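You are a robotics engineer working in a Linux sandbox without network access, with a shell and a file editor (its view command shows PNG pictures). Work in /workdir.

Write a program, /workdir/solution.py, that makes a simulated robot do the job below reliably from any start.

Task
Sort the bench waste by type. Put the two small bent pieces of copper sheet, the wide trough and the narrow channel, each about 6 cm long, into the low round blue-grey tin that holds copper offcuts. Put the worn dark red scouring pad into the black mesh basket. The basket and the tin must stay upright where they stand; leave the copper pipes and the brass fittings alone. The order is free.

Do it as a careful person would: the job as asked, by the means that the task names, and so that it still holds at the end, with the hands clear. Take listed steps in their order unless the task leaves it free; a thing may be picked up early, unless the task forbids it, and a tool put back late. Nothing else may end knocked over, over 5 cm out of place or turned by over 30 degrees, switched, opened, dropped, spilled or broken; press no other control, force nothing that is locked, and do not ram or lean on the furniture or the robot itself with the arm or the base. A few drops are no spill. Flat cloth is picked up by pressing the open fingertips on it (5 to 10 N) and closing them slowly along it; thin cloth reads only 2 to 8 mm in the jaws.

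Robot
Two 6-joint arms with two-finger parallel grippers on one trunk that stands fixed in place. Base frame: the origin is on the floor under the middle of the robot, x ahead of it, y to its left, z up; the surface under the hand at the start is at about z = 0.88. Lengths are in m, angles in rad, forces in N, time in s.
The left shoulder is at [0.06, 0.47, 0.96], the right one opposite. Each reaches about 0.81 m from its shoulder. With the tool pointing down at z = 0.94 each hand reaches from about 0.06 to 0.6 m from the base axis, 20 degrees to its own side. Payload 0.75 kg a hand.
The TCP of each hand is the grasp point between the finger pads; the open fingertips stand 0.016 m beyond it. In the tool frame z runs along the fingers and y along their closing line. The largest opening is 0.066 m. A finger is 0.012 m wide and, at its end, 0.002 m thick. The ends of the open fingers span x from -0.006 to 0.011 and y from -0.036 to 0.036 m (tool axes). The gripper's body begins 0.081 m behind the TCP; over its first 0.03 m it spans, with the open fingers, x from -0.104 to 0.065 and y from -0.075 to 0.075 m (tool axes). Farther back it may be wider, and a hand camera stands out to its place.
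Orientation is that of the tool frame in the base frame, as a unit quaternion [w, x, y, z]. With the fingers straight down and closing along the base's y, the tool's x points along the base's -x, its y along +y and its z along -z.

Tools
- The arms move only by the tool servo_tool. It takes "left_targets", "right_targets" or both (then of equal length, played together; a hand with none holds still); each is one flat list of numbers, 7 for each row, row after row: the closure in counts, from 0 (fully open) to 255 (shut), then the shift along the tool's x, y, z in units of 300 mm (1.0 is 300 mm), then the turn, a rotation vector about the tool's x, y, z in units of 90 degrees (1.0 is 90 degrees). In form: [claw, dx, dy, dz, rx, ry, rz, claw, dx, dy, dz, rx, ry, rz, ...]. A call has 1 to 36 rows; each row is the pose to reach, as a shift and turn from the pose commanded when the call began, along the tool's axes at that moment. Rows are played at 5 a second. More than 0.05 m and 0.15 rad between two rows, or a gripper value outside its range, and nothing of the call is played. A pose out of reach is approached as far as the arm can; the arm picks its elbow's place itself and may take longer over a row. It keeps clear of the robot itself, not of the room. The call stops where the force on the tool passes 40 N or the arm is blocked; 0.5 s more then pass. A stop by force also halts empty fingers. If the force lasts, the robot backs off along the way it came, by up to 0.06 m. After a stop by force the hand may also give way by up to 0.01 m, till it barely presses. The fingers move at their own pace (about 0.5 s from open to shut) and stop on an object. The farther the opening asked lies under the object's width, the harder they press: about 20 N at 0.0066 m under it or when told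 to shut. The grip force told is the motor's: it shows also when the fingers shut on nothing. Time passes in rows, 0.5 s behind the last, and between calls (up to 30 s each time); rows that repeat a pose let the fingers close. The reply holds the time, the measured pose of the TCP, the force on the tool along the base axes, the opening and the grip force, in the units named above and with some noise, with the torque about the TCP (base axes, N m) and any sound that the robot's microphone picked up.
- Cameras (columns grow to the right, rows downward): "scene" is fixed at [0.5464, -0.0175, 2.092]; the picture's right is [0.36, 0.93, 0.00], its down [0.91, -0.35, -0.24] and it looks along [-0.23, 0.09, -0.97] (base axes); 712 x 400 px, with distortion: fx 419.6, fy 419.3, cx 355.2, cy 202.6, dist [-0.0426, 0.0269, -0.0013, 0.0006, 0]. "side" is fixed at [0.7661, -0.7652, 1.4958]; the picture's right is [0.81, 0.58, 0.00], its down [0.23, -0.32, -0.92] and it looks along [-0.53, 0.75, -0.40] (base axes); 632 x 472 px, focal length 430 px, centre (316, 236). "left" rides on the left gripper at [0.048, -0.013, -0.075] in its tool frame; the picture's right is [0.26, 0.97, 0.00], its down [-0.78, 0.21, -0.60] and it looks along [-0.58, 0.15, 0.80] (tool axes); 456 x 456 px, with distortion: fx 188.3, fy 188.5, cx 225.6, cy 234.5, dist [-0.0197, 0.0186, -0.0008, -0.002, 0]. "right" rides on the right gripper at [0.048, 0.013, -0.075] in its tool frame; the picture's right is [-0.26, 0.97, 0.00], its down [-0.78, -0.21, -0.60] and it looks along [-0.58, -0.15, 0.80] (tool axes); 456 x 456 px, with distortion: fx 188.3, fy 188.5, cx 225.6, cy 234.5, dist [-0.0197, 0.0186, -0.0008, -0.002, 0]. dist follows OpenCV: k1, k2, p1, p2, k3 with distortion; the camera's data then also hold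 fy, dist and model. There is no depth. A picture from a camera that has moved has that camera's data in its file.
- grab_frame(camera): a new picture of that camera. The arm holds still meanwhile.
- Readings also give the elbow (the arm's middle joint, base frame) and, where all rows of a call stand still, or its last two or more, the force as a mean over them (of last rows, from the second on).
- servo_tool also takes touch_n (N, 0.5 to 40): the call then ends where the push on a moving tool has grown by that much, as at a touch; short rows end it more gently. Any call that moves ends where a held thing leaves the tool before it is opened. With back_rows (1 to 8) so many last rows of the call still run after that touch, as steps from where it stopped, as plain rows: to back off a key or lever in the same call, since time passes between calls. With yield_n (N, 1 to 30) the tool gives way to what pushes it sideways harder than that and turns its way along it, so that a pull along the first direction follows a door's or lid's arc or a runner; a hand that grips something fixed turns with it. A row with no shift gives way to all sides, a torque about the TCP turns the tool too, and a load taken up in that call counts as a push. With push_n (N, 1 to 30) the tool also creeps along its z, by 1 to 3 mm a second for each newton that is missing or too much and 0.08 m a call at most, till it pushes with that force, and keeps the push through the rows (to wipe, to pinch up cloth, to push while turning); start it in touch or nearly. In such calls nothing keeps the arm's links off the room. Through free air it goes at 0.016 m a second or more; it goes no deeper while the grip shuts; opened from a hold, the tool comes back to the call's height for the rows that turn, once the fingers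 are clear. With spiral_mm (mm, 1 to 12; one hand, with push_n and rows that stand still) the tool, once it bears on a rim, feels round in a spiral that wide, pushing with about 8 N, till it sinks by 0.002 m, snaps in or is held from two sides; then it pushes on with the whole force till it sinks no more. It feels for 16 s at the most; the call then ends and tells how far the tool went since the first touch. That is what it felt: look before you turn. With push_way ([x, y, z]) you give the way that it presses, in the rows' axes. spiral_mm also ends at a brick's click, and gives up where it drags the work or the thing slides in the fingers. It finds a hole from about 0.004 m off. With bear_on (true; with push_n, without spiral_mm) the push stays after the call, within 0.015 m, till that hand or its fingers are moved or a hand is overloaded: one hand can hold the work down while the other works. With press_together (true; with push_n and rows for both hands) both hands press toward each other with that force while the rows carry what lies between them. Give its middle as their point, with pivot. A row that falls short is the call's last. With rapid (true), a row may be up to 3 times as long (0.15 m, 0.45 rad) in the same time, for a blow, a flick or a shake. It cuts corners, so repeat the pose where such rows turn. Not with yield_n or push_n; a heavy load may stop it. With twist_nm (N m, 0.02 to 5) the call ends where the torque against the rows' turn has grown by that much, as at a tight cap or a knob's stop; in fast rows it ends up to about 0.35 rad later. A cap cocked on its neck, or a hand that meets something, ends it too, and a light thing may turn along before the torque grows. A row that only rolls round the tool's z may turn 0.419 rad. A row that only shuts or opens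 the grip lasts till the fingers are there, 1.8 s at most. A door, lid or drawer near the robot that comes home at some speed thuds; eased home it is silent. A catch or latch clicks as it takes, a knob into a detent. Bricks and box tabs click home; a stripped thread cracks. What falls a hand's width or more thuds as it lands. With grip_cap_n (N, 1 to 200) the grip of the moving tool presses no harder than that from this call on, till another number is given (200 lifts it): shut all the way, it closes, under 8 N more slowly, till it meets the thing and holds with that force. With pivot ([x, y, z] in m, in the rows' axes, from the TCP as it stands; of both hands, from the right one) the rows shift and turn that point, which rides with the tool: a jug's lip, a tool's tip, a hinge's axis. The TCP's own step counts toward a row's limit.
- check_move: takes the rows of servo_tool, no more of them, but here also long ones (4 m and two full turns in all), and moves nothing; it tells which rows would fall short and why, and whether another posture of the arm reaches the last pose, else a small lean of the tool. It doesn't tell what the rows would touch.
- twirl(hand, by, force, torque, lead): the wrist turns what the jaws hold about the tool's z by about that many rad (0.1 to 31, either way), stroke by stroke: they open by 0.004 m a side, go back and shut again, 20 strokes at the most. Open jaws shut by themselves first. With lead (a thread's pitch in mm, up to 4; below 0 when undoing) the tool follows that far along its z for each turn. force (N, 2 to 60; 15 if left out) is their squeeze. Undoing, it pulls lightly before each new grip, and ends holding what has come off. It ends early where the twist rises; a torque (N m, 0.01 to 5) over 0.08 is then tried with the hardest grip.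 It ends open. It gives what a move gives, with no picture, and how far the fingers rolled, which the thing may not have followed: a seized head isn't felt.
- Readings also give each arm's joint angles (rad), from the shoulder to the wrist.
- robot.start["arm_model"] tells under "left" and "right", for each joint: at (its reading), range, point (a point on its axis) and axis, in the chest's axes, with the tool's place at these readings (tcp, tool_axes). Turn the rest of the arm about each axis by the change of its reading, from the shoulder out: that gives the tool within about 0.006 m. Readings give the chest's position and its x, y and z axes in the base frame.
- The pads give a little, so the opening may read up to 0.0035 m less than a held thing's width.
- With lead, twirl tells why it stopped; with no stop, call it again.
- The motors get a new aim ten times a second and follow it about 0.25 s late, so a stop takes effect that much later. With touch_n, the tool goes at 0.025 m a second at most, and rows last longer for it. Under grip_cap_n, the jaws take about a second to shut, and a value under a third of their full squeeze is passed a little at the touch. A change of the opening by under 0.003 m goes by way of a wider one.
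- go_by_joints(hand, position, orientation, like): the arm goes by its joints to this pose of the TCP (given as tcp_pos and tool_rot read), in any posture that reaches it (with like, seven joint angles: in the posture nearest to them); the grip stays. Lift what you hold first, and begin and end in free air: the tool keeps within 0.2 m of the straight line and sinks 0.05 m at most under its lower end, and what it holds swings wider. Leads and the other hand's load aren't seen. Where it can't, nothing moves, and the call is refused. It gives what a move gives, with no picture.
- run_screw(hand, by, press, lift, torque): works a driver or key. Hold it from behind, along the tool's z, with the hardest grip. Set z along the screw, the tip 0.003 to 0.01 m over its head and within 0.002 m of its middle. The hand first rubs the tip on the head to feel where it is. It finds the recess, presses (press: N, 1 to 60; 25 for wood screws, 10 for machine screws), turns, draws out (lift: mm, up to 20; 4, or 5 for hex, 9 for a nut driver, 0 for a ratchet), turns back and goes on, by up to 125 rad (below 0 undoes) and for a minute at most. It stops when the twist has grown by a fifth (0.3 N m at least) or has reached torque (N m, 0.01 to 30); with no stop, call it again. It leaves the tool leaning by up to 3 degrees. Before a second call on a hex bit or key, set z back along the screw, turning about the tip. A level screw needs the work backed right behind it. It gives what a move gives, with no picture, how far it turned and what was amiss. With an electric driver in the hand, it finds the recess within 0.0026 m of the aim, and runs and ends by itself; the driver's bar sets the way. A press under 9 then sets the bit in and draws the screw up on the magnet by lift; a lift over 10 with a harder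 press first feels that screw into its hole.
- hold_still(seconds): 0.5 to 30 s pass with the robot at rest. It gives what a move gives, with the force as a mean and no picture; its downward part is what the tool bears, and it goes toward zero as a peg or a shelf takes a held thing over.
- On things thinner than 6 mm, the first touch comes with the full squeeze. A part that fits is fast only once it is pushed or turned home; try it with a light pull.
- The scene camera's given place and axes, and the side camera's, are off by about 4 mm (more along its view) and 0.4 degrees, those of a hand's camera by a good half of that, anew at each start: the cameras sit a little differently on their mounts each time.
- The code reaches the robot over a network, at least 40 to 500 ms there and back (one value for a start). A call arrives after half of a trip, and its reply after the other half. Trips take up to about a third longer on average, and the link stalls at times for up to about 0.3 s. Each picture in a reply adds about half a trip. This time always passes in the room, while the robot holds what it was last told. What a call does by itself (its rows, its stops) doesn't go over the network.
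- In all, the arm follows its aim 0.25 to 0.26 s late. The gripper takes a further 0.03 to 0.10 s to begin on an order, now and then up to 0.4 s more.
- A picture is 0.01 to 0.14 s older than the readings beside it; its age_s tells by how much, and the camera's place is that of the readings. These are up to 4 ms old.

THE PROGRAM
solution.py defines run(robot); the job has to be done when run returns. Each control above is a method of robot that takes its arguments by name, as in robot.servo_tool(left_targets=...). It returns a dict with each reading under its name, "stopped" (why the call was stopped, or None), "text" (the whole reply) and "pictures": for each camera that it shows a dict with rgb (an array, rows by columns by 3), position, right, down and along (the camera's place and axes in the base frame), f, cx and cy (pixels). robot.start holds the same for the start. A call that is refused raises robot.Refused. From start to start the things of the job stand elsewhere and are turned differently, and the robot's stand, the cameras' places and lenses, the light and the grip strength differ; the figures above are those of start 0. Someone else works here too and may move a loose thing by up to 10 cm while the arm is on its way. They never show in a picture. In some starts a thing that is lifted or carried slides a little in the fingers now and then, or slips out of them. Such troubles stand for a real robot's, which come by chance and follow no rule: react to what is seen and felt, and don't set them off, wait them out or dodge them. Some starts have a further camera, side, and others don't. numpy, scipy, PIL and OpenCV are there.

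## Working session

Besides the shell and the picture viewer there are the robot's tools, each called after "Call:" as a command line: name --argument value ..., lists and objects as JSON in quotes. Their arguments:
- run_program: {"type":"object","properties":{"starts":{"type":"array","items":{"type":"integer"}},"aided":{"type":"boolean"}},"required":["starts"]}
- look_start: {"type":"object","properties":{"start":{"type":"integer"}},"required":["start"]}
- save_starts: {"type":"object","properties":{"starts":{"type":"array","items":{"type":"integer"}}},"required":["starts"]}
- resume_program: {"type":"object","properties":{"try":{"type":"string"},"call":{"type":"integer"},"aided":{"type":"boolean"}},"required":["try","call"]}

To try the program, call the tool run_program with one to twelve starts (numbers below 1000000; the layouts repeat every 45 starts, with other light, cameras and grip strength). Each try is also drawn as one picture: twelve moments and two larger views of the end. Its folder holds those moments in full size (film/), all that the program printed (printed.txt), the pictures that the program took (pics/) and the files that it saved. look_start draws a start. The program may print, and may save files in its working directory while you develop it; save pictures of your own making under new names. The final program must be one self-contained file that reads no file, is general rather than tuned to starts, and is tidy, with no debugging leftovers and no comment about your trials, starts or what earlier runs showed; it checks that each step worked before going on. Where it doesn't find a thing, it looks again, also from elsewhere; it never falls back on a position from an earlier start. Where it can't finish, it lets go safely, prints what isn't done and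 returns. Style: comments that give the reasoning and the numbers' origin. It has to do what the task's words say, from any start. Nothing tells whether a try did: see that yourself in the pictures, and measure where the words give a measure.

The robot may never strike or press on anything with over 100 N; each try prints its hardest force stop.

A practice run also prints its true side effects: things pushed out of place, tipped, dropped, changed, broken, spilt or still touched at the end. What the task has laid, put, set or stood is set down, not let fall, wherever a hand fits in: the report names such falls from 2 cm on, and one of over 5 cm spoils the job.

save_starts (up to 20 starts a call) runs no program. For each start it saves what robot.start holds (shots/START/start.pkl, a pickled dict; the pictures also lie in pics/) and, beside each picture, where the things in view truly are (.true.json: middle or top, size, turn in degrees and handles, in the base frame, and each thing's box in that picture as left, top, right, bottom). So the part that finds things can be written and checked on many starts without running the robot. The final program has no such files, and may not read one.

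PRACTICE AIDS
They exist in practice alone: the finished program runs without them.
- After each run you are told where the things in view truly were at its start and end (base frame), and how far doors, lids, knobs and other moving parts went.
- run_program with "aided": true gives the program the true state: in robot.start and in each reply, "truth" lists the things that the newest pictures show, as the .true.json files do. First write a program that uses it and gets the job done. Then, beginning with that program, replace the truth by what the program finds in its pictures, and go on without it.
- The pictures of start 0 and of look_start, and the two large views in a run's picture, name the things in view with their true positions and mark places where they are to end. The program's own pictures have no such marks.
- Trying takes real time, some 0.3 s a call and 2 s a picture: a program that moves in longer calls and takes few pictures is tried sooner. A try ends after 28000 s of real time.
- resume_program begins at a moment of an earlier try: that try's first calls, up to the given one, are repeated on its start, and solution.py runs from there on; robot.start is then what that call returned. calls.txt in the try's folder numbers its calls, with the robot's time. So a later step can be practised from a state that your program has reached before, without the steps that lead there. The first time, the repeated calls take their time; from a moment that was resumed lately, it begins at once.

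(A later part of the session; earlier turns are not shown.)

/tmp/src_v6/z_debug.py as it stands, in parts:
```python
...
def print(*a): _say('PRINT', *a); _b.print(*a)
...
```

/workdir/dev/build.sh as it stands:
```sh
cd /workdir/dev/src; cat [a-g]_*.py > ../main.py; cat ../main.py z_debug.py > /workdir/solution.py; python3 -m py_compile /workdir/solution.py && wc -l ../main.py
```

```bash
cd /workdir/dev; python3 vs.py scene
```

```text
175
basket med 0.68 207:0.45 202:0.45 272:0.49 253:0.49 28:0.50 205:0.50 27:0.52 203:0.53 33:0.53 293:0.53
tin med 0.93 27:0.49 211:0.66 7:0.78 284:0.79 187:0.82 287:0.84 142:0.84 20:0.85 203:0.86 160:0.86
trough med 0.87 164:0.70 287:0.75 141:0.75 0:0.76 97:0.77 140:0.77 163:0.77 299:0.78 16:0.78 203:0.78
channel med 0.83 164:0.66 287:0.69 299:0.71 256:0.73 284:0.73 8:0.74 186:0.74 192:0.75 14:0.75 0:0.75
pad med 0.83 91:0.72 138:0.77 241:0.78 202:0.80 19:0.80 247:0.80 14:0.80 158:0.80 159:0.81 299:0.81
false med -0.47 291:-0.56[ 0.59 -0.34] 232:-0.54[ 0.57 -0.3 ] 32:-0.54[ 0.62 -0.3 ] 28:-0.54[ 0.57 -0.15] 11:-0.54[ 0.58 -0.25] 231:-0.53[ 0.58 -0.39] 193:-0.53[ 0.68 -0.25] 156:-0.53[ 0.58 -0.34] 277:-0.53[ 0.57 -0.29] 33:-0.52[ 0.57 -0.25]
```

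```bash
cd /workdir; sh dev/build.sh; grep -c zlib solution.py; awk 'length>100' dev/main.py; python3 -m py_compile solution.py && echo ok; cp -r dev/src /tmp/src_v6
```

```text
1286 ../main.py
0
ok
```

Call:
run_program --starts '[91,97,96,232,164,255,250,230,254,192]' --aided true

```text
start 91: the program ran to its end; ended at 279 s after 164 calls; force stops 0; side effects: none; picture: runs/048_start91/film.png
truly, at the start (base frame, m): copper trough middle [0.605, -0.065, 0.884], turned -87.0 degrees; scrap tin middle [0.373, -0.335, 0.903], turned -120.0 degrees; copper channel middle [0.532, -0.061, 0.884], turned 103.0 degrees; scouring pad middle [0.293, -0.137, 0.886]; waste paper basket middle [0.418, 0.136, 1.025], turned 89.0 degrees; wire brush middle [0.31, 0.57, 0.9], turned -88.0 degrees; pipe offcut middle [0.373, -0.336, 0.887], turned -120.0 degrees; pipe offcut middle [0.388, -0.344, 0.887], turned -120.0 degrees; pipe offcut middle [0.359, -0.327, 0.887], turned -120.0 degrees; copper boiler plate middle [0.549, 0.51, 0.883], turned -90.0 degrees; union nut on the bent pipe middle [0.575, -0.314, 0.885], turned -90.0 degrees; union nut on the gauge pipe middle [0.533, -0.256, 0.886], turned -89.0 degrees; steel parts tray middle [0.59, -0.61, 0.891], turned 0.0 degrees; steel cab side middle [0.547, 0.68, 0.881], turned -90.0 degrees; pressure gauge middle [0.602, -0.267, 0.89], turned -89.0 degrees; bent copper pipe middle [0.61, -0.333, 0.887], turned -90.0 degrees
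truly, at the end (base frame, m): copper trough middle [0.368, -0.338, 0.895], turned -85.0 degrees; scrap tin middle [0.373, -0.335, 0.903], turned -120.0 degrees; copper channel middle [0.379, -0.326, 0.902], turned 41.0 degrees; scouring pad middle [0.397, 0.179, 0.89]; waste paper basket middle [0.418, 0.136, 1.025], turned 89.0 degrees; wire brush middle [0.31, 0.57, 0.9], turned -88.0 degrees; pen middle [0.35, -0.83, 0.885], turned -85.0 degrees; vice jaw middle [0.264, 0.9, 0.948], slid to 0.0 (shut 0.0, open 0.08)
truly, parts that move: vice jaw slides from 0 (shut) to 80 (open) mm: 0 at the start, 0 to 0 on the way, 0 at the end; valve adjuster turns from -180 (shut) to 180 (open) degrees: 0 at the start, 0 to 0 on the way, -0 at the end; valve adjuster turns from -180 (shut) to 180 (open) degrees: 0 at the start, 0 to 0 on the way, 0 at the end; valve adjuster turns from -180 (shut) to 180 (open) degrees: -0 at the start, -0 to -0 on the way, -0 at the end
Looking again: the pad was not delivered.
Looking again: no channel where it was seen.
All sorted.

start 97: the program ran to its end; ended at 393 s after 263 calls; force stops 0; side effects: none; picture: runs/048_start97/film.png
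truly, at the start (base frame, m): copper trough middle [0.526, -0.034, 0.884], turned 5.0 degrees; scrap tin middle [0.252, -0.241, 0.903], turned 126.0 degrees; copper channel middle [0.556, -0.131, 0.884], turned 84.0 degrees; scouring pad middle [0.399, -0.067, 0.886]; waste paper basket middle [0.381, 0.228, 1.025], turned 28.0 degrees; wire brush middle [0.26, 0.57, 0.9], turned -88.0 degrees; copper boiler plate middle [0.499, 0.51, 0.883], turned -90.0 degrees; pipe offcut middle [0.238, -0.251, 0.887], turned 126.0 degrees; pipe offcut middle [0.251, -0.241, 0.887], turned 126.0 degrees; pipe offcut middle [0.265, -0.231, 0.887], turned 126.0 degrees; union nut on the bent pipe middle [0.525, -0.314, 0.885], turned -90.0 degrees; steel parts tray middle [0.54, -0.61, 0.891], turned 0.0 degrees; union nut on the gauge pipe middle [0.483, -0.256, 0.886], turned -89.0 degrees; steel cab side middle [0.497, 0.68, 0.881], turned -90.0 degrees; timer dial middle [0.621, 0.536, 0.918], turned to 0.0 degrees (shut 0.0, open 120.0); bent copper pipe middle [0.56, -0.333, 0.887], turned -90.0 degrees
truly, at the end (base frame, m): copper trough middle [0.255, -0.241, 0.895], turned -15.0 degrees; scrap tin middle [0.252, -0.241, 0.903], turned 126.0 degrees; copper channel middle [0.248, -0.237, 0.896], turned 37.0 degrees; scouring pad middle [0.359, 0.249, 0.89]; waste paper basket middle [0.381, 0.228, 1.025], turned 28.0 degrees; wire brush middle [0.26, 0.57, 0.9], turned -88.0 degrees; copper boiler plate middle [0.499, 0.51, 0.883], turned -90.0 degrees; steel cab side middle [0.497, 0.68, 0.881], turned -90.0 degrees; pen middle [0.3, -0.83, 0.885], turned -85.0 degrees; vice jaw middle [0.214, 0.9, 0.948], slid to 0.0 (shut 0.0, open 0.08); index card middle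 [0.385, -0.815, 0.88], turned -87.0 degrees; steel parts tray middle [0.54, -0.61, 0.891], turned 0.0 degrees; pump lever middle [0.584, -0.83, 1.033], turned to -0.0 degrees (shut 0.0, open 30.0)
truly, parts that move: timer dial turns from 0 (shut) to 120 (open) degrees: 0 at the start, 0 to 0 on the way, 0 at the end; vice jaw slides from 0 (shut) to 80 (open) mm: 0 at the start, 0 to 0 on the way, 0 at the end; pump lever turns from 0 (shut) to 30 (open) degrees: -0 at the start, -0 to -0 on the way, -0 at the end; bath lid turns from 0 (shut) to 105 (open) degrees: -0 at the start, -0 to -0 on the way, -0 at the end; valve adjuster turns from -180 (shut) to 180 (open) degrees: 0 at the start, 0 to 0 on the way, -0 at the end; valve adjuster turns from -180 (shut) to 180 (open) degrees: -0 at the start, -0 to -0 on the way, -0 at the end; valve adjuster turns from -180 (shut) to 180 (open) degrees: 0 at the start, 0 to 0 on the way, 0 at the end; valve spindle slides from 0 (shut) to 2 (open) mm: -0 at the start, -0 to -0 on the way, -0 at the end
Carrying the channel: stopped in row 4 (right hand): the held thing left the tool; the commanded pose is now the measured one.
Looking again: the channel was not delivered.
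Carrying the channel: stopped in row 4 (right hand): the held thing left the tool; the commanded pose is now the measured one.
Looking again: the channel was not delivered.
Carrying the channel: stopped in row 4 (right hand): the held thing left the tool; the commanded pose is now the measured one.
Looking again: the channel was not delivered.
Carrying the channel: stopped in row 4 (right hand): the held thing left the tool; the commanded pose is now the measured one.
Looking again: the channel was not delivered.
Carrying the channel: stopped in row 5 (right hand): the held thing left the tool; the commanded pose is now the measured one.
Looking again: the channel was not delivered.
Carrying the channel: stopped in row 4 (right hand): the held thing left the tool; the commanded pose is now the measured one.
Carrying the channel: stopped in row 4 (right hand): the held thing left the tool; the commanded pose is now the measured one.
All sorted.

start 96: the program ran to its end; ended at 243 s after 150 calls; force stops 0; side effects: none; picture: runs/048_start96/film.png
truly, at the start (base frame, m): copper trough middle [0.494, -0.111, 0.884], turned -108.0 degrees; scrap tin middle [0.274, -0.427, 0.903], turned -67.0 degrees; copper channel middle [0.552, -0.231, 0.884], turned 126.0 degrees; scouring pad middle [0.275, -0.164, 0.886]; waste paper basket middle [0.448, 0.175, 1.025], turned -96.0 degrees; wire brush middle [0.26, 0.47, 0.9], turned -88.0 degrees; pipe offcut middle [0.29, -0.421, 0.887], turned -67.0 degrees; pipe offcut middle [0.275, -0.427, 0.887], turned -67.0 degrees; pipe offcut middle [0.259, -0.434, 0.887], turned -67.0 degrees; copper boiler plate middle [0.499, 0.41, 0.883], turned -90.0 degrees; union nut on the gauge pipe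 middle [0.483, -0.356, 0.886], turned -89.0 degrees; steel cab side middle [0.497, 0.58, 0.881], turned -90.0 degrees; union nut on the bent pipe middle [0.525, -0.414, 0.885], turned -90.0 degrees; pressure gauge middle [0.552, -0.367, 0.89], turned -89.0 degrees; thick copper pipe middle [0.544, -0.345, 0.887], turned -90.0 degrees; bent copper pipe middle [0.56, -0.433, 0.887], turned -90.0 degrees
truly, at the end (base frame, m): copper trough middle [0.273, -0.43, 0.893], turned -48.0 degrees; scrap tin middle [0.274, -0.428, 0.903], turned -67.0 degrees; copper channel middle [0.271, -0.434, 0.899], turned 25.0 degrees; scouring pad middle [0.476, 0.191, 0.89]; waste paper basket middle [0.448, 0.175, 1.025], turned -96.0 degrees; wire brush middle [0.26, 0.47, 0.9], turned -88.0 degrees; vice jaw middle [0.214, 0.8, 0.948], slid to 0.0 (shut 0.0, open 0.08); vice screw bar middle [0.135, 0.8, 0.926], turned to 0.0 degrees (shut 0.0, open 200.0); steel cab side middle [0.497, 0.58, 0.881], turned -90.0 degrees
truly, parts that move: vice jaw slides from 0 (shut) to 80 (open) mm: 0 at the start, 0 to 0 on the way, 0 at the end; vice screw bar turns from 0 (shut) to 200 (open) degrees: 0 at the start, 0 to 0 on the way, 0 at the end; valve adjuster turns from -180 (shut) to 180 (open) degrees: 0 at the start, 0 to 0 on the way, -0 at the end; timer dial turns from 0 (shut) to 120 (open) degrees: 0 at the start, 0 to 0 on the way, 0 at the end; bath lid turns from 0 (shut) to 105 (open) degrees: -0 at the start, -0 to -0 on the way, -0 at the end; valve adjuster turns from -180 (shut) to 180 (open) degrees: 0 at the start, 0 to 0 on the way, 0 at the end; valve adjuster turns from -180 (shut) to 180 (open) degrees: -0 at the start, -0 to -0 on the way, -0 at the end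; valve spindle slides from 0 (shut) to 2 (open) mm: -0 at the start, -0 to -0 on the way, -0 at the end
Looking again: no channel where it was seen.
Carrying the channel: stopped in row 4 (right hand): the held thing left the tool; the commanded pose is now the measured one.
Looking again: the channel was not delivered.
Carrying the channel: stopped in row 5 (right hand): the held thing left the tool; the commanded pose is now the measured one.
Looking again: the channel was not delivered.
All sorted.

start 232: the program ran to its end; ended at 962 s after 553 calls; force stops 1, the hardest at 40 N; side effects: steam pipe was pushed out of place; picture: runs/048_start232/film.png
truly, at the start (base frame, m): copper trough middle [0.526, -0.034, 0.884], turned 5.0 degrees; scrap tin middle [0.252, -0.241, 0.903], turned 126.0 degrees; copper channel middle [0.556, -0.131, 0.884], turned 84.0 degrees; scouring pad middle [0.399, -0.067, 0.886]; waste paper basket middle [0.381, 0.228, 1.025], turned 28.0 degrees; wire brush middle [0.26, 0.57, 0.9], turned -88.0 degrees; copper boiler plate middle [0.499, 0.51, 0.883], turned -90.0 degrees; pipe offcut middle [0.238, -0.251, 0.887], turned 126.0 degrees; pipe offcut middle [0.251, -0.241, 0.887], turned 126.0 degrees; pipe offcut middle [0.265, -0.231, 0.887], turned 126.0 degrees; union nut on the bent pipe middle [0.525, -0.314, 0.885], turned -90.0 degrees; steel parts tray middle [0.54, -0.61, 0.891], turned 0.0 degrees; steel cab side middle [0.497, 0.68, 0.881], turned -90.0 degrees; timer dial middle [0.621, 0.536, 0.918], turned to 0.0 degrees (shut 0.0, open 120.0); bent copper pipe middle [0.56, -0.333, 0.887], turned -90.0 degrees; pressure gauge middle [0.552, -0.267, 0.89], turned -89.0 degrees
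truly, at the end (base frame, m): copper trough middle [0.254, -0.239, 0.893], turned -8.0 degrees; scrap tin middle [0.252, -0.241, 0.903], turned 126.0 degrees; copper channel middle [0.251, -0.248, 0.895], turned -139.0 degrees; scouring pad middle [0.357, 0.261, 0.89]; waste paper basket middle [0.381, 0.228, 1.025], turned 28.0 degrees; wire brush middle [0.26, 0.57, 0.9], turned -88.0 degrees; copper boiler plate middle [0.499, 0.51, 0.883], turned -90.0 degrees; steel cab side middle [0.497, 0.68, 0.881], turned -90.0 degrees; pen middle [0.3, -0.83, 0.885], turned -85.0 degrees; vice jaw middle [0.214, 0.9, 0.948], slid to 0.0 (shut 0.0, open 0.08); index card middle [0.385, -0.815, 0.88], turned -87.0 degrees; steel parts tray middle [0.54, -0.61, 0.891], turned 0.0 degrees; pump lever middle [0.584, -0.83, 1.033], turned to -0.0 degrees (shut 0.0, open 30.0)
truly, parts that move: timer dial turns from 0 (shut) to 120 (open) degrees: 0 at the start, 0 to 0 on the way, 0 at the end; vice jaw slides from 0 (shut) to 80 (open) mm: 0 at the start, 0 to 0 on the way, 0 at the end; pump lever turns from 0 (shut) to 30 (open) degrees: -0 at the start, -0 to -0 on the way, -0 at the end; bath lid turns from 0 (shut) to 105 (open) degrees: -0 at the start, -0 to -0 on the way, -0 at the end; valve adjuster turns from -180 (shut) to 180 (open) degrees: 0 at the start, 0 to 0 on the way, 0 at the end; valve adjuster turns from -180 (shut) to 180 (open) degrees: -0 at the start, -0 to -0 on the way, -0 at the end; valve adjuster turns from -180 (shut) to 180 (open) degrees: 0 at the start, 0 to 0 on the way, -0 at the end; valve spindle slides from 0 (shut) to 2 (open) mm: -0 at the start, -0 to -0 on the way, -0 at the end
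held thing left the tool; the commanded pose is now the measured one.
Carrying the channel: it has slipped out.
Looking again: the channel was not delivered.
Carrying the channel: stopped in row 4 (right hand): the held thing left the tool; the commanded pose is now the measured one.
Looking again: the channel was not delivered.
Carrying the channel: stopped in row 4 (right hand): the held thing left the tool; the commanded pose is now the measured one.
Looking again: the channel was not delivered.
Carrying the channel: stopped in row 4 (right hand): the held thing left the tool; the commanded pose is now the measured one.
Carrying the channel: stopped in row 4 (right hand): the held thing left the tool; the commanded pose is now the measured one.
Looking again: the channel was not delivered.
Carrying the channel: stopped in row 4 (right hand): the held thing left the tool; the commanded pose is now the measured one.
Looking again: the channel was not delivered.
Looking again: the channel was not delivered.
Carrying the channel: stopped in row 4 (right hand): the held thing left the tool; the commanded pose is now the measured one.
Looking again: the channel was not delivered.
Carrying the channel: stopped in row 4 (right hand): the held thing left the tool; the commanded pose is now the measured one.
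Looking again: the channel was not delivered.
Carrying the channel: stopped in row 4 (right hand): the held thing left the tool; the commanded pose is now the measured one.
Looking again: the channel was not delivered.
Carrying the channel: stopped in row 4 (right hand): the held thing left the tool; the commanded pose is now the measured one.
Looking again: the channel was not delivered.
Carrying the channel: stopped in row 4 (right hand): the held thing left the tool; the commanded pose is now the measured one.
Carrying the channel: stopped in row 4 (right hand): the held thing left the tool; the commanded pose is now the measured one.
Looking again: the channel was not delivered.
Carrying the channel: stopped in row 4 (right hand): the held thing left the tool; the commanded pose is now the measured one.
Looking again: the channel was not delivered.
Carrying the channel: stopped in row 4 (right hand): the held thing left the tool; the commanded pose is now the measured one.
Looking again: the channel was not delivered.
Carrying the channel: stopped in row 4 (right hand): the held thing left the tool; the commanded pose is now the measured one.
All sorted.

start 164: the program ran to its end; ended at 150 s after 87 calls; force stops 0; side effects: none; picture: runs/048_start164/film.png
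truly, at the start (base frame, m): copper trough middle [0.538, 0.018, 0.884], turned 11.0 degrees; scrap tin middle [0.304, -0.227, 0.903], turned -82.0 degrees; copper channel middle [0.533, -0.074, 0.884], turned 53.0 degrees; scouring pad middle [0.278, -0.02, 0.886]; waste paper basket middle [0.434, 0.291, 1.025], turned -76.0 degrees; wire brush middle [0.26, 0.62, 0.9], turned -88.0 degrees; copper boiler plate middle [0.499, 0.56, 0.883], turned -90.0 degrees; pipe offcut middle [0.288, -0.23, 0.887], turned -82.0 degrees; pipe offcut middle [0.305, -0.227, 0.887], turned -82.0 degrees; pipe offcut middle [0.321, -0.225, 0.887], turned -82.0 degrees; steel parts tray middle [0.54, -0.56, 0.891], turned 0.0 degrees; union nut on the bent pipe middle [0.525, -0.264, 0.885], turned -90.0 degrees; pen middle [0.3, -0.78, 0.885], turned -85.0 degrees; index card middle [0.385, -0.765, 0.88], turned -87.0 degrees; timer dial middle [0.621, 0.586, 0.918], turned to 0.0 degrees (shut 0.0, open 120.0); steel cab side middle [0.497, 0.73, 0.881], turned -90.0 degrees
truly, at the end (base frame, m): copper trough middle [0.301, -0.232, 0.893], turned -14.0 degrees; scrap tin middle [0.304, -0.227, 0.903], turned -82.0 degrees; copper channel middle [0.306, -0.232, 0.895], turned 34.0 degrees; scouring pad middle [0.413, 0.323, 0.89]; waste paper basket middle [0.434, 0.291, 1.025], turned -76.0 degrees; wire brush middle [0.26, 0.62, 0.9], turned -88.0 degrees; pen middle [0.3, -0.78, 0.885], turned -85.0 degrees; copper boiler plate middle [0.499, 0.56, 0.883], turned -90.0 degrees; index card middle [0.385, -0.765, 0.88], turned -87.0 degrees; pump lever middle [0.584, -0.78, 1.033], turned to -0.0 degrees (shut 0.0, open 30.0); steel parts tray middle [0.54, -0.56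, 0.891], turned 0.0 degrees; steel cab side middle [0.497, 0.73, 0.881], turned -90.0 degrees
truly, parts that move: timer dial turns from 0 (shut) to 120 (open) degrees: 0 at the start, 0 to 0 on the way, 0 at the end; pump lever turns from 0 (shut) to 30 (open) degrees: -0 at the start, -0 to -0 on the way, -0 at the end; valve adjuster turns from -180 (shut) to 180 (open) degrees: 0 at the start, 0 to 0 on the way, -0 at the end; bath lid turns from 0 (shut) to 105 (open) degrees: -0 at the start, -0 to -0 on the way, -0 at the end; valve adjuster turns from -180 (shut) to 180 (open) degrees: 0 at the start, 0 to 0 on the way, 0 at the end; valve adjuster turns from -180 (shut) to 180 (open) degrees: -0 at the start, -0 to -0 on the way, -0 at the end
All sorted.

start 255: the program ran to its end; ended at 262 s after 155 calls; force stops 0; side effects: none; picture: runs/048_start255/film.png
truly, at the start (base frame, m): copper trough middle [0.549, -0.136, 0.884], turned -104.0 degrees; scrap tin middle [0.431, -0.302, 0.903], turned -93.0 degrees; copper channel middle [0.55, -0.202, 0.884], turned -167.0 degrees; scouring pad middle [0.405, -0.173, 0.886]; waste paper basket middle [0.426, 0.092, 1.025], turned -144.0 degrees; wire brush middle [0.31, 0.47, 0.9], turned -88.0 degrees; pipe offcut middle [0.415, -0.302, 0.887], turned -93.0 degrees; pipe offcut middle [0.431, -0.302, 0.887], turned -93.0 degrees; pipe offcut middle [0.448, -0.303, 0.887], turned -93.0 degrees; copper boiler plate middle [0.549, 0.41, 0.883], turned -90.0 degrees; steel cab side middle [0.547, 0.58, 0.881], turned -90.0 degrees; union nut on the bent pipe middle [0.575, -0.414, 0.885], turned -90.0 degrees; vice jaw middle [0.264, 0.8, 0.948], slid to 0.0 (shut 0.0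, open 0.08); pressure gauge middle [0.602, -0.367, 0.89], turned -89.0 degrees; thick copper pipe middle [0.594, -0.345, 0.887], turned -90.0 degrees; bent copper pipe middle [0.61, -0.433, 0.887], turned -90.0 degrees
truly, at the end (base frame, m): copper trough middle [0.428, -0.307, 0.893], turned -62.0 degrees; scrap tin middle [0.432, -0.303, 0.903], turned -92.0 degrees; copper channel middle [0.435, -0.311, 0.895], turned -165.0 degrees; scouring pad middle [0.421, 0.113, 0.89]; waste paper basket middle [0.426, 0.092, 1.025], turned -144.0 degrees; wire brush middle [0.31, 0.47, 0.9], turned -88.0 degrees
truly, parts that move: vice jaw slides from 0 (shut) to 80 (open) mm: 0 at the start, 0 to 0 on the way, 0 at the end; vice screw bar turns from 0 (shut) to 200 (open) degrees: 0 at the start, 0 to 0 on the way, 0 at the end; valve adjuster turns from -180 (shut) to 180 (open) degrees: -0 at the start, -0 to -0 on the way, -0 at the end; valve adjuster turns from -180 (shut) to 180 (open) degrees: 0 at the start, 0 to 0 on the way, 0 at the end; valve adjuster turns from -180 (shut) to 180 (open) degrees: -0 at the start, -0 to -0 on the way, -0 at the end; bath lid turns from 0 (shut) to 105 (open) degrees: -0 at the start, -0 to -0 on the way, -0 at the end; timer dial turns from 0 (shut) to 120 (open) degrees: 0 at the start, 0 to 0 on the way, 0 at the end; start button slides from 0 (shut) to 3 (open) mm: -0 at the start, -0 to -0 on the way, -0 at the end
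Carrying the channel: stopped in row 5 (right hand): the held thing left the tool; the commanded pose is now the measured one.
Carrying the channel: it has slipped out.
Looking again: the channel was not delivered.
All sorted.

start 250: the program ran to its end; ended at 251 s after 144 calls; force stops 0; side effects: none; picture: runs/048_start250/film.png
truly, at the start (base frame, m): copper trough middle [0.605, -0.065, 0.884], turned -87.0 degrees; scrap tin middle [0.346, -0.262, 0.903], turned -41.0 degrees; copper channel middle [0.522, -0.041, 0.884], turned -14.0 degrees; scouring pad middle [0.321, -0.11, 0.886]; waste paper basket middle [0.395, 0.21, 1.025], turned 102.0 degrees; wire brush middle [0.31, 0.57, 0.9], turned -88.0 degrees; pipe offcut middle [0.335, -0.275, 0.887], turned -41.0 degrees; pipe offcut middle [0.347, -0.262, 0.887], turned -41.0 degrees; pipe offcut middle [0.358, -0.249, 0.887], turned -41.0 degrees; copper boiler plate middle [0.549, 0.51, 0.883], turned -90.0 degrees; union nut on the bent pipe middle [0.575, -0.314, 0.885], turned -90.0 degrees; union nut on the gauge pipe middle [0.533, -0.256, 0.886], turned -89.0 degrees; steel parts tray middle [0.59, -0.61, 0.891], turned 0.0 degrees; steel cab side middle [0.547, 0.68, 0.881], turned -90.0 degrees; pressure gauge middle [0.602, -0.267, 0.89], turned -89.0 degrees; bent copper pipe middle [0.61, -0.333, 0.887], turned -90.0 degrees
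truly, at the end (base frame, m): copper trough middle [0.348, -0.252, 0.889], turned -80.0 degrees; scrap tin middle [0.346, -0.262, 0.903], turned -41.0 degrees; copper channel middle [0.345, -0.263, 0.895], turned -83.0 degrees; scouring pad middle [0.414, 0.237, 0.89]; waste paper basket middle [0.395, 0.21, 1.025], turned 102.0 degrees; wire brush middle [0.31, 0.57, 0.9], turned -88.0 degrees; vice jaw middle [0.264, 0.9, 0.948], slid to 0.0 (shut 0.0, open 0.08); pen middle [0.35, -0.83, 0.885], turned -85.0 degrees
truly, parts that move: vice jaw slides from 0 (shut) to 80 (open) mm: 0 at the start, 0 to 0 on the way, 0 at the end; valve adjuster turns from -180 (shut) to 180 (open) degrees: 0 at the start, 0 to 0 on the way, 0 at the end; timer dial turns from 0 (shut) to 120 (open) degrees: 0 at the start, 0 to 0 on the way, 0 at the end; bath lid turns from 0 (shut) to 105 (open) degrees: -0 at the start, -0 to -0 on the way, -0 at the end; valve adjuster turns from -180 (shut) to 180 (open) degrees: 0 at the start, 0 to 0 on the way, 0 at the end; valve adjuster turns from -180 (shut) to 180 (open) degrees: -0 at the start, -0 to -0 on the way, -0 at the end; valve spindle slides from 0 (shut) to 2 (open) mm: -0 at the start, -0 to -0 on the way, -0 at the end; pump lever turns from 0 (shut) to 30 (open) degrees: -0 at the start, -0 to -0 on the way, -0 at the end
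All sorted.

start 230: the program ran to its end; ended at 296 s after 171 calls; force stops 0; side effects: none; picture: runs/048_start230/film.png
truly, at the start (base frame, m): copper trough middle [0.584, -0.094, 0.884], turned 175.0 degrees; scrap tin middle [0.365, -0.333, 0.903], turned 24.0 degrees; copper channel middle [0.52, -0.12, 0.884], turned -90.0 degrees; scouring pad middle [0.31, -0.044, 0.886]; waste paper basket middle [0.378, 0.243, 1.025], turned -169.0 degrees; wire brush middle [0.31, 0.57, 0.9], turned -88.0 degrees; pipe offcut middle [0.372, -0.348, 0.887], turned 24.0 degrees; pipe offcut middle [0.365, -0.332, 0.887], turned 24.0 degrees; pipe offcut middle [0.358, -0.317, 0.887], turned 24.0 degrees; copper boiler plate middle [0.549, 0.51, 0.883], turned -90.0 degrees; union nut on the bent pipe middle [0.575, -0.314, 0.885], turned -90.0 degrees; steel parts tray middle [0.59, -0.61, 0.891], turned 0.0 degrees; steel cab side middle [0.547, 0.68, 0.881], turned -90.0 degrees; pressure gauge middle [0.602, -0.267, 0.89], turned -89.0 degrees; bent copper pipe middle [0.61, -0.333, 0.887], turned -90.0 degrees; timer dial middle [0.671, 0.536, 0.918], turned to 0.0 degrees (shut 0.0, open 120.0)
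truly, at the end (base frame, m): copper trough middle [0.36, -0.337, 0.895], turned 172.0 degrees; scrap tin middle [0.365, -0.333, 0.903], turned 24.0 degrees; copper channel middle [0.361, -0.336, 0.888], turned -150.0 degrees; scouring pad middle [0.357, 0.26, 0.89]; waste paper basket middle [0.378, 0.243, 1.025], turned -169.0 degrees; wire brush middle [0.31, 0.57, 0.9], turned -88.0 degrees; pen middle [0.35, -0.83, 0.885], turned -85.0 degrees; copper boiler plate middle [0.549, 0.51, 0.883], turned -90.0 degrees
truly, parts that move: timer dial turns from 0 (shut) to 120 (open) degrees: 0 at the start, 0 to 0 on the way, 0 at the end; vice jaw slides from 0 (shut) to 80 (open) mm: 0 at the start, 0 to 0 on the way, 0 at the end; valve adjuster turns from -180 (shut) to 180 (open) degrees: 0 at the start, 0 to 0 on the way, 0 at the end; valve adjuster turns from -180 (shut) to 180 (open) degrees: 0 at the start, 0 to 0 on the way, 0 at the end; valve adjuster turns from -180 (shut) to 180 (open) degrees: -0 at the start, -0 to -0 on the way, -0 at the end; valve lever turns from 0 (shut) to 60 (open) degrees: -0 at the start, -0 to -0 on the way, -0 at the end; valve spindle slides from 0 (shut) to 2 (open) mm: -0 at the start, -0 to -0 on the way, -0 at the end
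Looking again: the pad was not delivered.
Looking again: the pad was not delivered.
All sorted.

start 254: the program ran to its end; ended at 176 s after 113 calls; force stops 0; side effects: none; picture: runs/048_start254/film.png
truly, at the start (base frame, m): copper trough middle [0.538, 0.018, 0.884], turned 11.0 degrees; scrap tin middle [0.304, -0.227, 0.903], turned -82.0 degrees; copper channel middle [0.533, -0.074, 0.884], turned 53.0 degrees; scouring pad middle [0.278, -0.02, 0.886]; waste paper basket middle [0.434, 0.291, 1.025], turned -76.0 degrees; wire brush middle [0.26, 0.62, 0.9], turned -88.0 degrees; copper boiler plate middle [0.499, 0.56, 0.883], turned -90.0 degrees; pipe offcut middle [0.288, -0.23, 0.887], turned -82.0 degrees; pipe offcut middle [0.305, -0.227, 0.887], turned -82.0 degrees; pipe offcut middle [0.321, -0.225, 0.887], turned -82.0 degrees; steel parts tray middle [0.54, -0.56, 0.891], turned 0.0 degrees; pen middle [0.3, -0.78, 0.885], turned -85.0 degrees; index card middle [0.385, -0.765, 0.88], turned -87.0 degrees; timer dial middle [0.621, 0.586, 0.918], turned to 0.0 degrees (shut 0.0, open 120.0); union nut on the gauge pipe middle [0.483, -0.206, 0.886], turned -89.0 degrees; steel cab side middle [0.497, 0.73, 0.881], turned -90.0 degrees
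truly, at the end (base frame, m): copper trough middle [0.303, -0.23, 0.893], turned -5.0 degrees; scrap tin middle [0.304, -0.227, 0.903], turned -82.0 degrees; copper channel middle [0.307, -0.234, 0.895], turned 38.0 degrees; scouring pad middle [0.396, 0.274, 0.89]; waste paper basket middle [0.434, 0.291, 1.025], turned -76.0 degrees; wire brush middle [0.26, 0.62, 0.9], turned -88.0 degrees; pen middle [0.3, -0.78, 0.885], turned -85.0 degrees; copper boiler plate middle [0.499, 0.56, 0.883], turned -90.0 degrees; index card middle [0.385, -0.765, 0.88], turned -87.0 degrees; pump lever middle [0.584, -0.78, 1.033], turned to -0.0 degrees (shut 0.0, open 30.0); steel parts tray middle [0.54, -0.56, 0.891], turned 0.0 degrees; steel cab side middle [0.497, 0.73, 0.881], turned -90.0 degrees
truly, parts that move: timer dial turns from 0 (shut) to 120 (open) degrees: 0 at the start, 0 to 0 on the way, 0 at the end; pump lever turns from 0 (shut) to 30 (open) degrees: -0 at the start, -0 to -0 on the way, -0 at the end; valve adjuster turns from -180 (shut) to 180 (open) degrees: 0 at the start, 0 to 0 on the way, -0 at the end; bath lid turns from 0 (shut) to 105 (open) degrees: -0 at the start, -0 to -0 on the way, -0 at the end; valve adjuster turns from -180 (shut) to 180 (open) degrees: 0 at the start, 0 to 0 on the way, 0 at the end; valve adjuster turns from -180 (shut) to 180 (open) degrees: -0 at the start, -0 to -0 on the way, -0 at the end; valve spindle slides from 0 (shut) to 2 (open) mm: -0 at the start, -0 to -0 on the way, -0 at the end
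Looking again: the channel was not delivered.
All sorted.

start 192: the program ran to its end; ended at 212 s after 136 calls; force stops 0; side effects: gauge tipped; gauge nut tipped; gauge nut was pushed out of place; gauge was pushed out of place; picture: runs/048_start192/film.png
truly, at the start (base frame, m): copper trough middle [0.582, -0.071, 0.884], turned -82.0 degrees; scrap tin middle [0.364, -0.281, 0.903], turned 113.0 degrees; copper channel middle [0.513, -0.135, 0.884], turned 169.0 degrees; scouring pad middle [0.332, -0.097, 0.886]; waste paper basket middle [0.404, 0.268, 1.025], turned -84.0 degrees; wire brush middle [0.31, 0.57, 0.9], turned -88.0 degrees; pipe offcut middle [0.348, -0.288, 0.887], turned 113.0 degrees; pipe offcut middle [0.363, -0.281, 0.887], turned 113.0 degrees; pipe offcut middle [0.379, -0.274, 0.887], turned 113.0 degrees; copper boiler plate middle [0.549, 0.51, 0.883], turned -90.0 degrees; union nut on the gauge pipe middle [0.533, -0.256, 0.886], turned -89.0 degrees; steel parts tray middle [0.59, -0.61, 0.891], turned 0.0 degrees; steel cab side middle [0.547, 0.68, 0.881], turned -90.0 degrees; pressure gauge middle [0.602, -0.267, 0.89], turned -89.0 degrees; bent copper pipe middle [0.61, -0.333, 0.887], turned -90.0 degrees; pen middle [0.35, -0.83, 0.885], turned -85.0 degrees
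truly, at the end (base frame, m): copper trough middle [0.367, -0.282, 0.895], turned -60.0 degrees; scrap tin middle [0.361, -0.283, 0.903], turned 118.0 degrees; copper channel middle [0.361, -0.274, 0.899], turned -177.0 degrees; scouring pad middle [0.359, 0.271, 0.89]; waste paper basket middle [0.404, 0.268, 1.025], turned -84.0 degrees; wire brush middle [0.31, 0.57, 0.9], turned -88.0 degrees; vice jaw middle [0.264, 0.9, 0.948], slid to 0.0 (shut 0.0, open 0.08); pen middle [0.35, -0.83, 0.885], turned -85.0 degrees
truly, parts that move: vice jaw slides from 0 (shut) to 80 (open) mm: 0 at the start, 0 to 0 on the way, 0 at the end; valve adjuster turns from -180 (shut) to 180 (open) degrees: 0 at the start, 0 to 0 on the way, -0 at the end; valve adjuster turns from -180 (shut) to 180 (open) degrees: 0 at the start, 0 to 0 on the way, 0 at the end; valve adjuster turns from -180 (shut) to 180 (open) degrees: -0 at the start, -0 to -0 on the way, -0 at the end; timer dial turns from 0 (shut) to 120 (open) degrees: 0 at the start, 0 to 0 on the way, 0 at the end; valve lever turns from 0 (shut) to 60 (open) degrees: -0 at the start, -0 to -0 on the way, -0 at the end
Carrying the channel: stopped in row 4 (right hand): the held thing left the tool; the commanded pose is now the measured one.
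Looking again: the channel was not delivered.
All sorted.
```

```bash
cd /workdir; cat > dev/cg.py <<'E'
# channel grips: pose of the piece, grip posture, gap, outcome
import sys,glob,re,numpy as np
for pre in sys.argv[1:]:
  for d in sorted(glob.glob('/workdir/runs/%s*'%pre)):
    st=None;ch=None
    for l in open(d+'/log.txt'):
        m=re.search(r'pic (\w+) call (\d+).*channel \[([^\]]*)\]',l)
        if m: ch=m[3];call=m[2]
        if '== carry channel' in l: st={'t':l.split()[0],'g':[]}
        if st is None: continue
        m=re.search(r'pieces \[\w+\(\S+ \S+ a(\d+)',l)
        if m: st['a']=m[1];st['ch']=ch;st['call']=call
        m=re.search(r'plan_grip Touch\(right \S+ tilt(\d+) hd(\S+)',l)
        if m: st['tilt'],st['hd']=m[1],m[2]
        m=re.search(r'land \[([^\]]*)\]',l)
        if m and 'land' not in st: st['land']=m[1]
        m=re.search(r'jaws \[([^\]]*)\] F (\[[^\]]*\]) g (\S+) (\S+)',l)
        if m and 'out' not in st: st['g'].append(m[3]+'/'+m[4]); st['F']=m[2]
        if 'out' not in st and 'left the tool' in l: st['out']='LOST'
        if 'out' not in st and 'put_in_tin' in l: st['out']='ok'
        if '== survey' in l:
            if 'land' in st: print(d[-3:],st['t'],'call',st['call'],'['+st['ch']+']','a',st['a'],'tilt',st['tilt'],'hd',st['hd'],'land',st['land'],*st['g'][:3],st.get('out','none'))
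            st=None
E
python3 dev/cg.py 048_start232 048_start97 048_start192 048_start96; grep -n "STOP" runs/048_start232/log.txt | grep -v "left the tool" | cut -c1-200
```

```text
232 120.1 call 71 [0.556, -0.131, 0.884] a 90 tilt 37 hd 90 land  0.552 -0.109  0.893 0.0133/29.3 LOST
232 163.4 call 98 [0.566, -0.128, 0.884] a 90 tilt 37 hd 75 land  0.573 -0.11   0.892 0.0141/27.2 LOST
232 206.9 call 125 [0.568, -0.129, 0.884] a 75 tilt 25 hd -105 land  0.568 -0.127  0.888 0.0137/28.1 LOST
232 252.6 call 149 [0.569, -0.128, 0.884] a 70 tilt 37 hd 65 land  0.576 -0.114  0.891 0.0132/27.0 LOST
232 295.4 call 176 [0.571, -0.128, 0.884] a 65 tilt 22 hd 60 land  0.574 -0.122  0.887 0.0145/26.7 LOST
232 332.6 call 198 [0.575, -0.129, 0.884] a 60 tilt 37 hd 50 land  0.587 -0.119  0.888 0.0133/27.7 LOST
232 374.3 call 224 [0.577, -0.13, 0.884] a 55 tilt 25 hd -125 land  0.582 -0.13   0.886 0.0139/26.9 LOST
232 446.8 call 262 [0.561, -0.156, 0.884] a 75 tilt 37 hd 70 land  0.567 -0.139  0.892 0.0135/29.0 LOST
232 487.5 call 288 [0.563, -0.156, 0.884] a 70 tilt 22 hd 60 land  0.567 -0.147  0.887 0.0134/27.8 0.0539/0.0 none
232 522.2 call 308 [0.567, -0.157, 0.884] a 60 tilt 25 hd -120 land  0.57  -0.154  0.887 0.0137/28.4 LOST
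232 558.7 call 330 [0.575, -0.159, 0.884] a 50 tilt 37 hd 40 land  0.583 -0.156  0.887 0.0133/28.3 LOST
232 593.4 call 350 [0.578, -0.16, 0.884] a 40 tilt 22 hd 35 land  0.583 -0.16   0.884 0.0146/27.6 LOST
232 631.1 call 372 [0.581, -0.162, 0.884] a 35 tilt 30 hd 25 land  0.59  -0.163  0.884 0.0143/25.7 LOST
232 669.3 call 395 [0.583, -0.165, 0.884] a 20 tilt 22 hd 10 land  0.585 -0.171  0.883 0.0144/27.0 LOST
232 711.4 call 422 [0.585, -0.171, 0.884] a 10 tilt 25 hd -170 land  0.588 -0.174  0.882 0.0137/28.7 LOST
232 756.7 call 446 [0.585, -0.167, 0.884] a 15 tilt 35 hd -165 land  0.588 -0.172  0.882 0.0143/27.8 LOST
232 802.4 call 468 [0.588, -0.17, 0.884] a 25 tilt 37 hd 5 land  0.595 -0.178  0.883 0.0139/29.1 LOST
232 840.0 call 490 [0.589, -0.174, 0.884] a 5 tilt 30 hd -5 land  0.592 -0.181  0.882 0.0144/26.7 ok
232 923.1 call 536 [0.544, -0.135, 0.887] a 80 tilt 22 hd 80 land  0.545 -0.127  0.888 0.0152/29.4 ok
t97 70.9 call 40 [0.556, -0.131, 0.884] a 90 tilt 37 hd -270 land  0.55  -0.115  0.893 0.0138/32.3 LOST
t97 108.9 call 67 [0.548, -0.13, 0.884] a 100 tilt 25 hd -90 land  0.548 -0.122  0.889 0.0142/31.5 LOST
t97 140.7 call 88 [0.552, -0.13, 0.884] a 85 tilt 37 hd 75 land  0.554 -0.113  0.892 0.0137/33.3 LOST
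t97 177.7 call 115 [0.553, -0.13, 0.884] a 75 tilt 22 hd 65 land  0.556 -0.123  0.888 0.0142/31.8 LOST
t97 252.4 call 169 [0.56, -0.131, 0.884] a 65 tilt 25 hd -120 land  0.562 -0.124  0.887 0.0139/31.5 LOST
t97 285.3 call 191 [0.587, -0.145, 0.884] a 45 tilt 37 hd 45 land  0.594 -0.14   0.887 0.0127/30.1 LOST
t97 320.8 call 217 [0.59, -0.147, 0.884] a 45 tilt 30 hd 35 land  0.59  -0.146  0.885 0.0134/31.9 LOST
t97 356.5 call 243 [0.593, -0.148, 0.884] a 35 tilt 22 hd 30 land  0.589 -0.146  0.884 0.0145/31.4 ok
192 129.8 call 86 [0.513, -0.135, 0.884] a 5 tilt 12 hd 5 land  0.511 -0.135  0.881 0.0146/26.2 LOST
192 162.7 call 115 [0.567, -0.198, 0.884] a 10 tilt 12 hd 10 land  0.564 -0.202  0.882 0.015/28.7 ok
t96 82.4 call 47 [0.572, -0.155, 0.884] a 110 tilt 37 hd 85 land  0.567 -0.146  0.885 0.0147/20.1 LOST
t96 165.3 call 104 [0.575, -0.156, 0.884] a 85 tilt 44 hd 75 land  0.573 -0.141  0.886 0.0152/18.2 LOST
t96 202.4 call 128 [0.572, -0.154, 0.884] a 75 tilt 22 hd 75 land  0.572 -0.152  0.882 0.0151/20.2 ok
398:508.4 STOP call 296 stopped in row 3 (right hand): the force on the tool passed its limit at 40 N (the readings are from after the stop); the commanded pose is now the measured one
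```

```bash
cd /workdir; grep -n "==\|PRINT\|STOP\|route\| go \|land\|jaws" runs/048_start192/log.txt | sed 's/err.*F /F /' | cut -c1-175 | sed -n '18,75p'
```

```text
43: 55.0 l go [0.394 0.27  1.3  ] F [ -9.   5. -16.] g 0.0076 
46: 62.4 l go [0.388 0.275 0.982] F [ 1. -0.  6.] g 0.0076 
47: 64.3 l jaws [0.388 0.276 0.981] F [-1.  0. -1.] g 0.0252 0.1
48: 69.0 l go [0.395 0.27  1.302] F [ -8.   6. -17.] g 0.0252 
51: 72.4 l go [0.284 0.578 1.221] F [ 7.  2. 10.] g 0.0304 
52: 72.4 == survey
59: 72.4 == carry trough(0.5700 -0.0750 a160 s1.00) Touch(right c0.16 tilt44 hd-0 d0.547 gap0.057 q[ 0.82  0.78  1.09 -0.75  0.84  1.21])
60: 80.4 r go [ 0.527 -0.068  0.967] F [-17. -16.  -3.] g 0.0569 
64: 82.6 r go [ 0.577 -0.073  0.918] F [-16. -19.   0.] g 0.0542 
68: 84.8 r go [ 0.575 -0.08   0.895] F [4. 5. 6.] g 0.0542 
69: 91.1 r land [ 0.573 -0.082  0.877] low 0.872 895.1 888.8 887.4 881.4 878.1 877.1 877.0 877.1 F [2. 5. 6.]
70: 92.6 r go [ 0.587 -0.079  0.896] F [-18. -18.  -0.] g 0.0539 
71:101.5 r land [ 0.586 -0.081  0.878] low 0.865 895.7 895.7 890.9 887.2 885.8 882.2 879.6 877.9 877.6 877.6 877.6 F [-12. -11.   5.]
72:103.9 r jaws [ 0.588 -0.082  0.877] F [-1. -0.  7.] g 0.0258 29.4
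73:105.0 r jaws [ 0.587 -0.082  0.877] F [-13. -13.   5.] g 0.0344 0.8
75:112.3 r jaws [ 0.587 -0.081  0.883] F [6. 6. 1.] g 0.0006 28.5
76:113.8 r go [ 0.591 -0.077  0.955] F [-1. -4. -9.] g 0.0006 
79:113.8 == put_in_tin
80:113.8   route [[ 0.812  0.329  1.435 -0.164  1.072  0.851], [ 0.675  0.062  1.706 -0.089  1.299  0.506], [0.552 0.044 1.767 0.    1.331 0.5  ]]
81:117.6 r go [ 0.365 -0.282  0.97 ] F [14.  9.  0.] g 0.0006 
85:119.8 r go [ 0.363 -0.266  0.938] F [3. 1. 6.] g 0.0006 
86:122.5 r land [ 0.361 -0.266  0.924] low 0.923 938.2 932.0 929.5 924.1 F [-3. -4.  1.]
87:124.2 r jaws [ 0.361 -0.266  0.924] F [ 1. -0.  4.] g 0.0127 0.0
88:126.3 r go [ 0.362 -0.265  0.994] F [-1. -2. -9.] g 0.0127 
89:129.8 r go [ 0.282 -0.577  1.223] F [  3.   1. -10.] g 0.03 
90:129.8 == survey
98:129.8 == carry channel(0.5000 -0.1375 a10 s1.00) Touch(right c0.01 tilt12 hd10 d0.533 gap0.051 q[ 0.68  0.63  1.19 -0.11  1.14  0.55])
99:136.2 r go [ 0.511 -0.138  0.962] F [-17. -14.  -4.] g 0.0511 
103:138.3 r go [ 0.511 -0.134  0.918] F [-18. -16.  -5.] g 0.0511 
107:140.5 r go [ 0.513 -0.134  0.895] F [4. 3. 7.] g 0.0511 
108:145.9 r land [ 0.511 -0.135  0.881] low 0.869 894.9 888.2 883.4 882.3 881.0 881.0 881.0 F [-2. -0.  6.]
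109:148.3 r jaws [ 0.511 -0.135  0.881] F [-1. -1.  6.] g 0.0146 26.2
110:149.7 STOP call 95 stopped in row 4 (right hand): the held thing left the tool; the commanded pose is now the measured one
111:149.7 r go [ 0.514 -0.133  0.916] F [-3. -1.  4.] g 0.0001 
112:149.7 PRINT Carrying the channel: stopped in row 4 (right hand): the held thing left the tool; the commanded pose is now the measured one.
113:151.0 r go [ 0.516 -0.133  0.958] F [15. 12.  1.] g 0.0001 
116:152.2 r go [ 0.515 -0.134  0.967] F [ 5.  4. -6.] g 0.0001 
117:153.9 r go [ 0.51  -0.136  0.889] F [-16. -12.  -2.] g 0.0001 
118:155.6 r jaws [ 0.511 -0.136  0.889] F [-10.  -8.   0.] g 0.0511 0.1
119:155.6 PRINT Looking again: the channel was not delivered.
120:157.3 r go [ 0.515 -0.133  0.958] F [16. 14.  2.] g 0.0511 
121:162.7 r go [ 0.284 -0.579  1.217] F [ 6. -2. 10.] g 0.0303 
122:162.7 == survey
129:162.7 == carry channel(0.5025 -0.1300 a10 s1.00) Touch(right c0.02 tilt22 hd10 d0.508 gap0.051 q[ 0.73  0.56  1.35 -0.25  0.92  0.67])
130:169.4 r go [ 0.514 -0.127  0.965] F [-15. -13.  -3.] g 0.0509 
134:171.5 r go [ 0.513 -0.132  0.918] F [-14. -12.  -3.] g 0.0509 
138:173.9 r go [ 0.538 -0.167  0.97 ] F [18. 14.  2.] g 0.0509 
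142:176.5 r go [ 0.564 -0.198  0.966] F [-18. -11.  -6.] g 0.0537 
146:179.2 r go [ 0.57  -0.198  0.967] F [-22. -14.  -7.] g 0.057 
150:181.8 r go [ 0.568 -0.196  0.916] F [5. 4. 8.] g 0.0509 
154:184.1 r go [ 0.565 -0.2    0.893] F [-5. -2.  2.] g 0.0509 
155:189.4 r land [ 0.564 -0.202  0.882] low 0.869 892.8 889.3 883.6 882.0 881.9 881.9 881.9 F [-11.  -5.   5.]
156:191.3 r jaws [ 0.563 -0.2    0.881] F [-2.  2.  6.] g 0.015 28.7
157:193.0 r go [ 0.567 -0.2    0.958] F [ 9.  6. -4.] g 0.015 
158:193.0 == put_in_tin
159:193.0   route [[0.614 0.41  1.185 0.346 1.164 0.19 ], [ 0.701  0.203  1.454 -0.214  1.642  0.193], [0.576 0.051 1.758 0.    1.332 0.   ]]
160:197.5 r go [ 0.364 -0.272  0.967] F [14. 10.  3.] g 0.015 
164:200.2 r go [ 0.356 -0.276  0.919] F [ 3.  2. 10.] g 0.0151 
```

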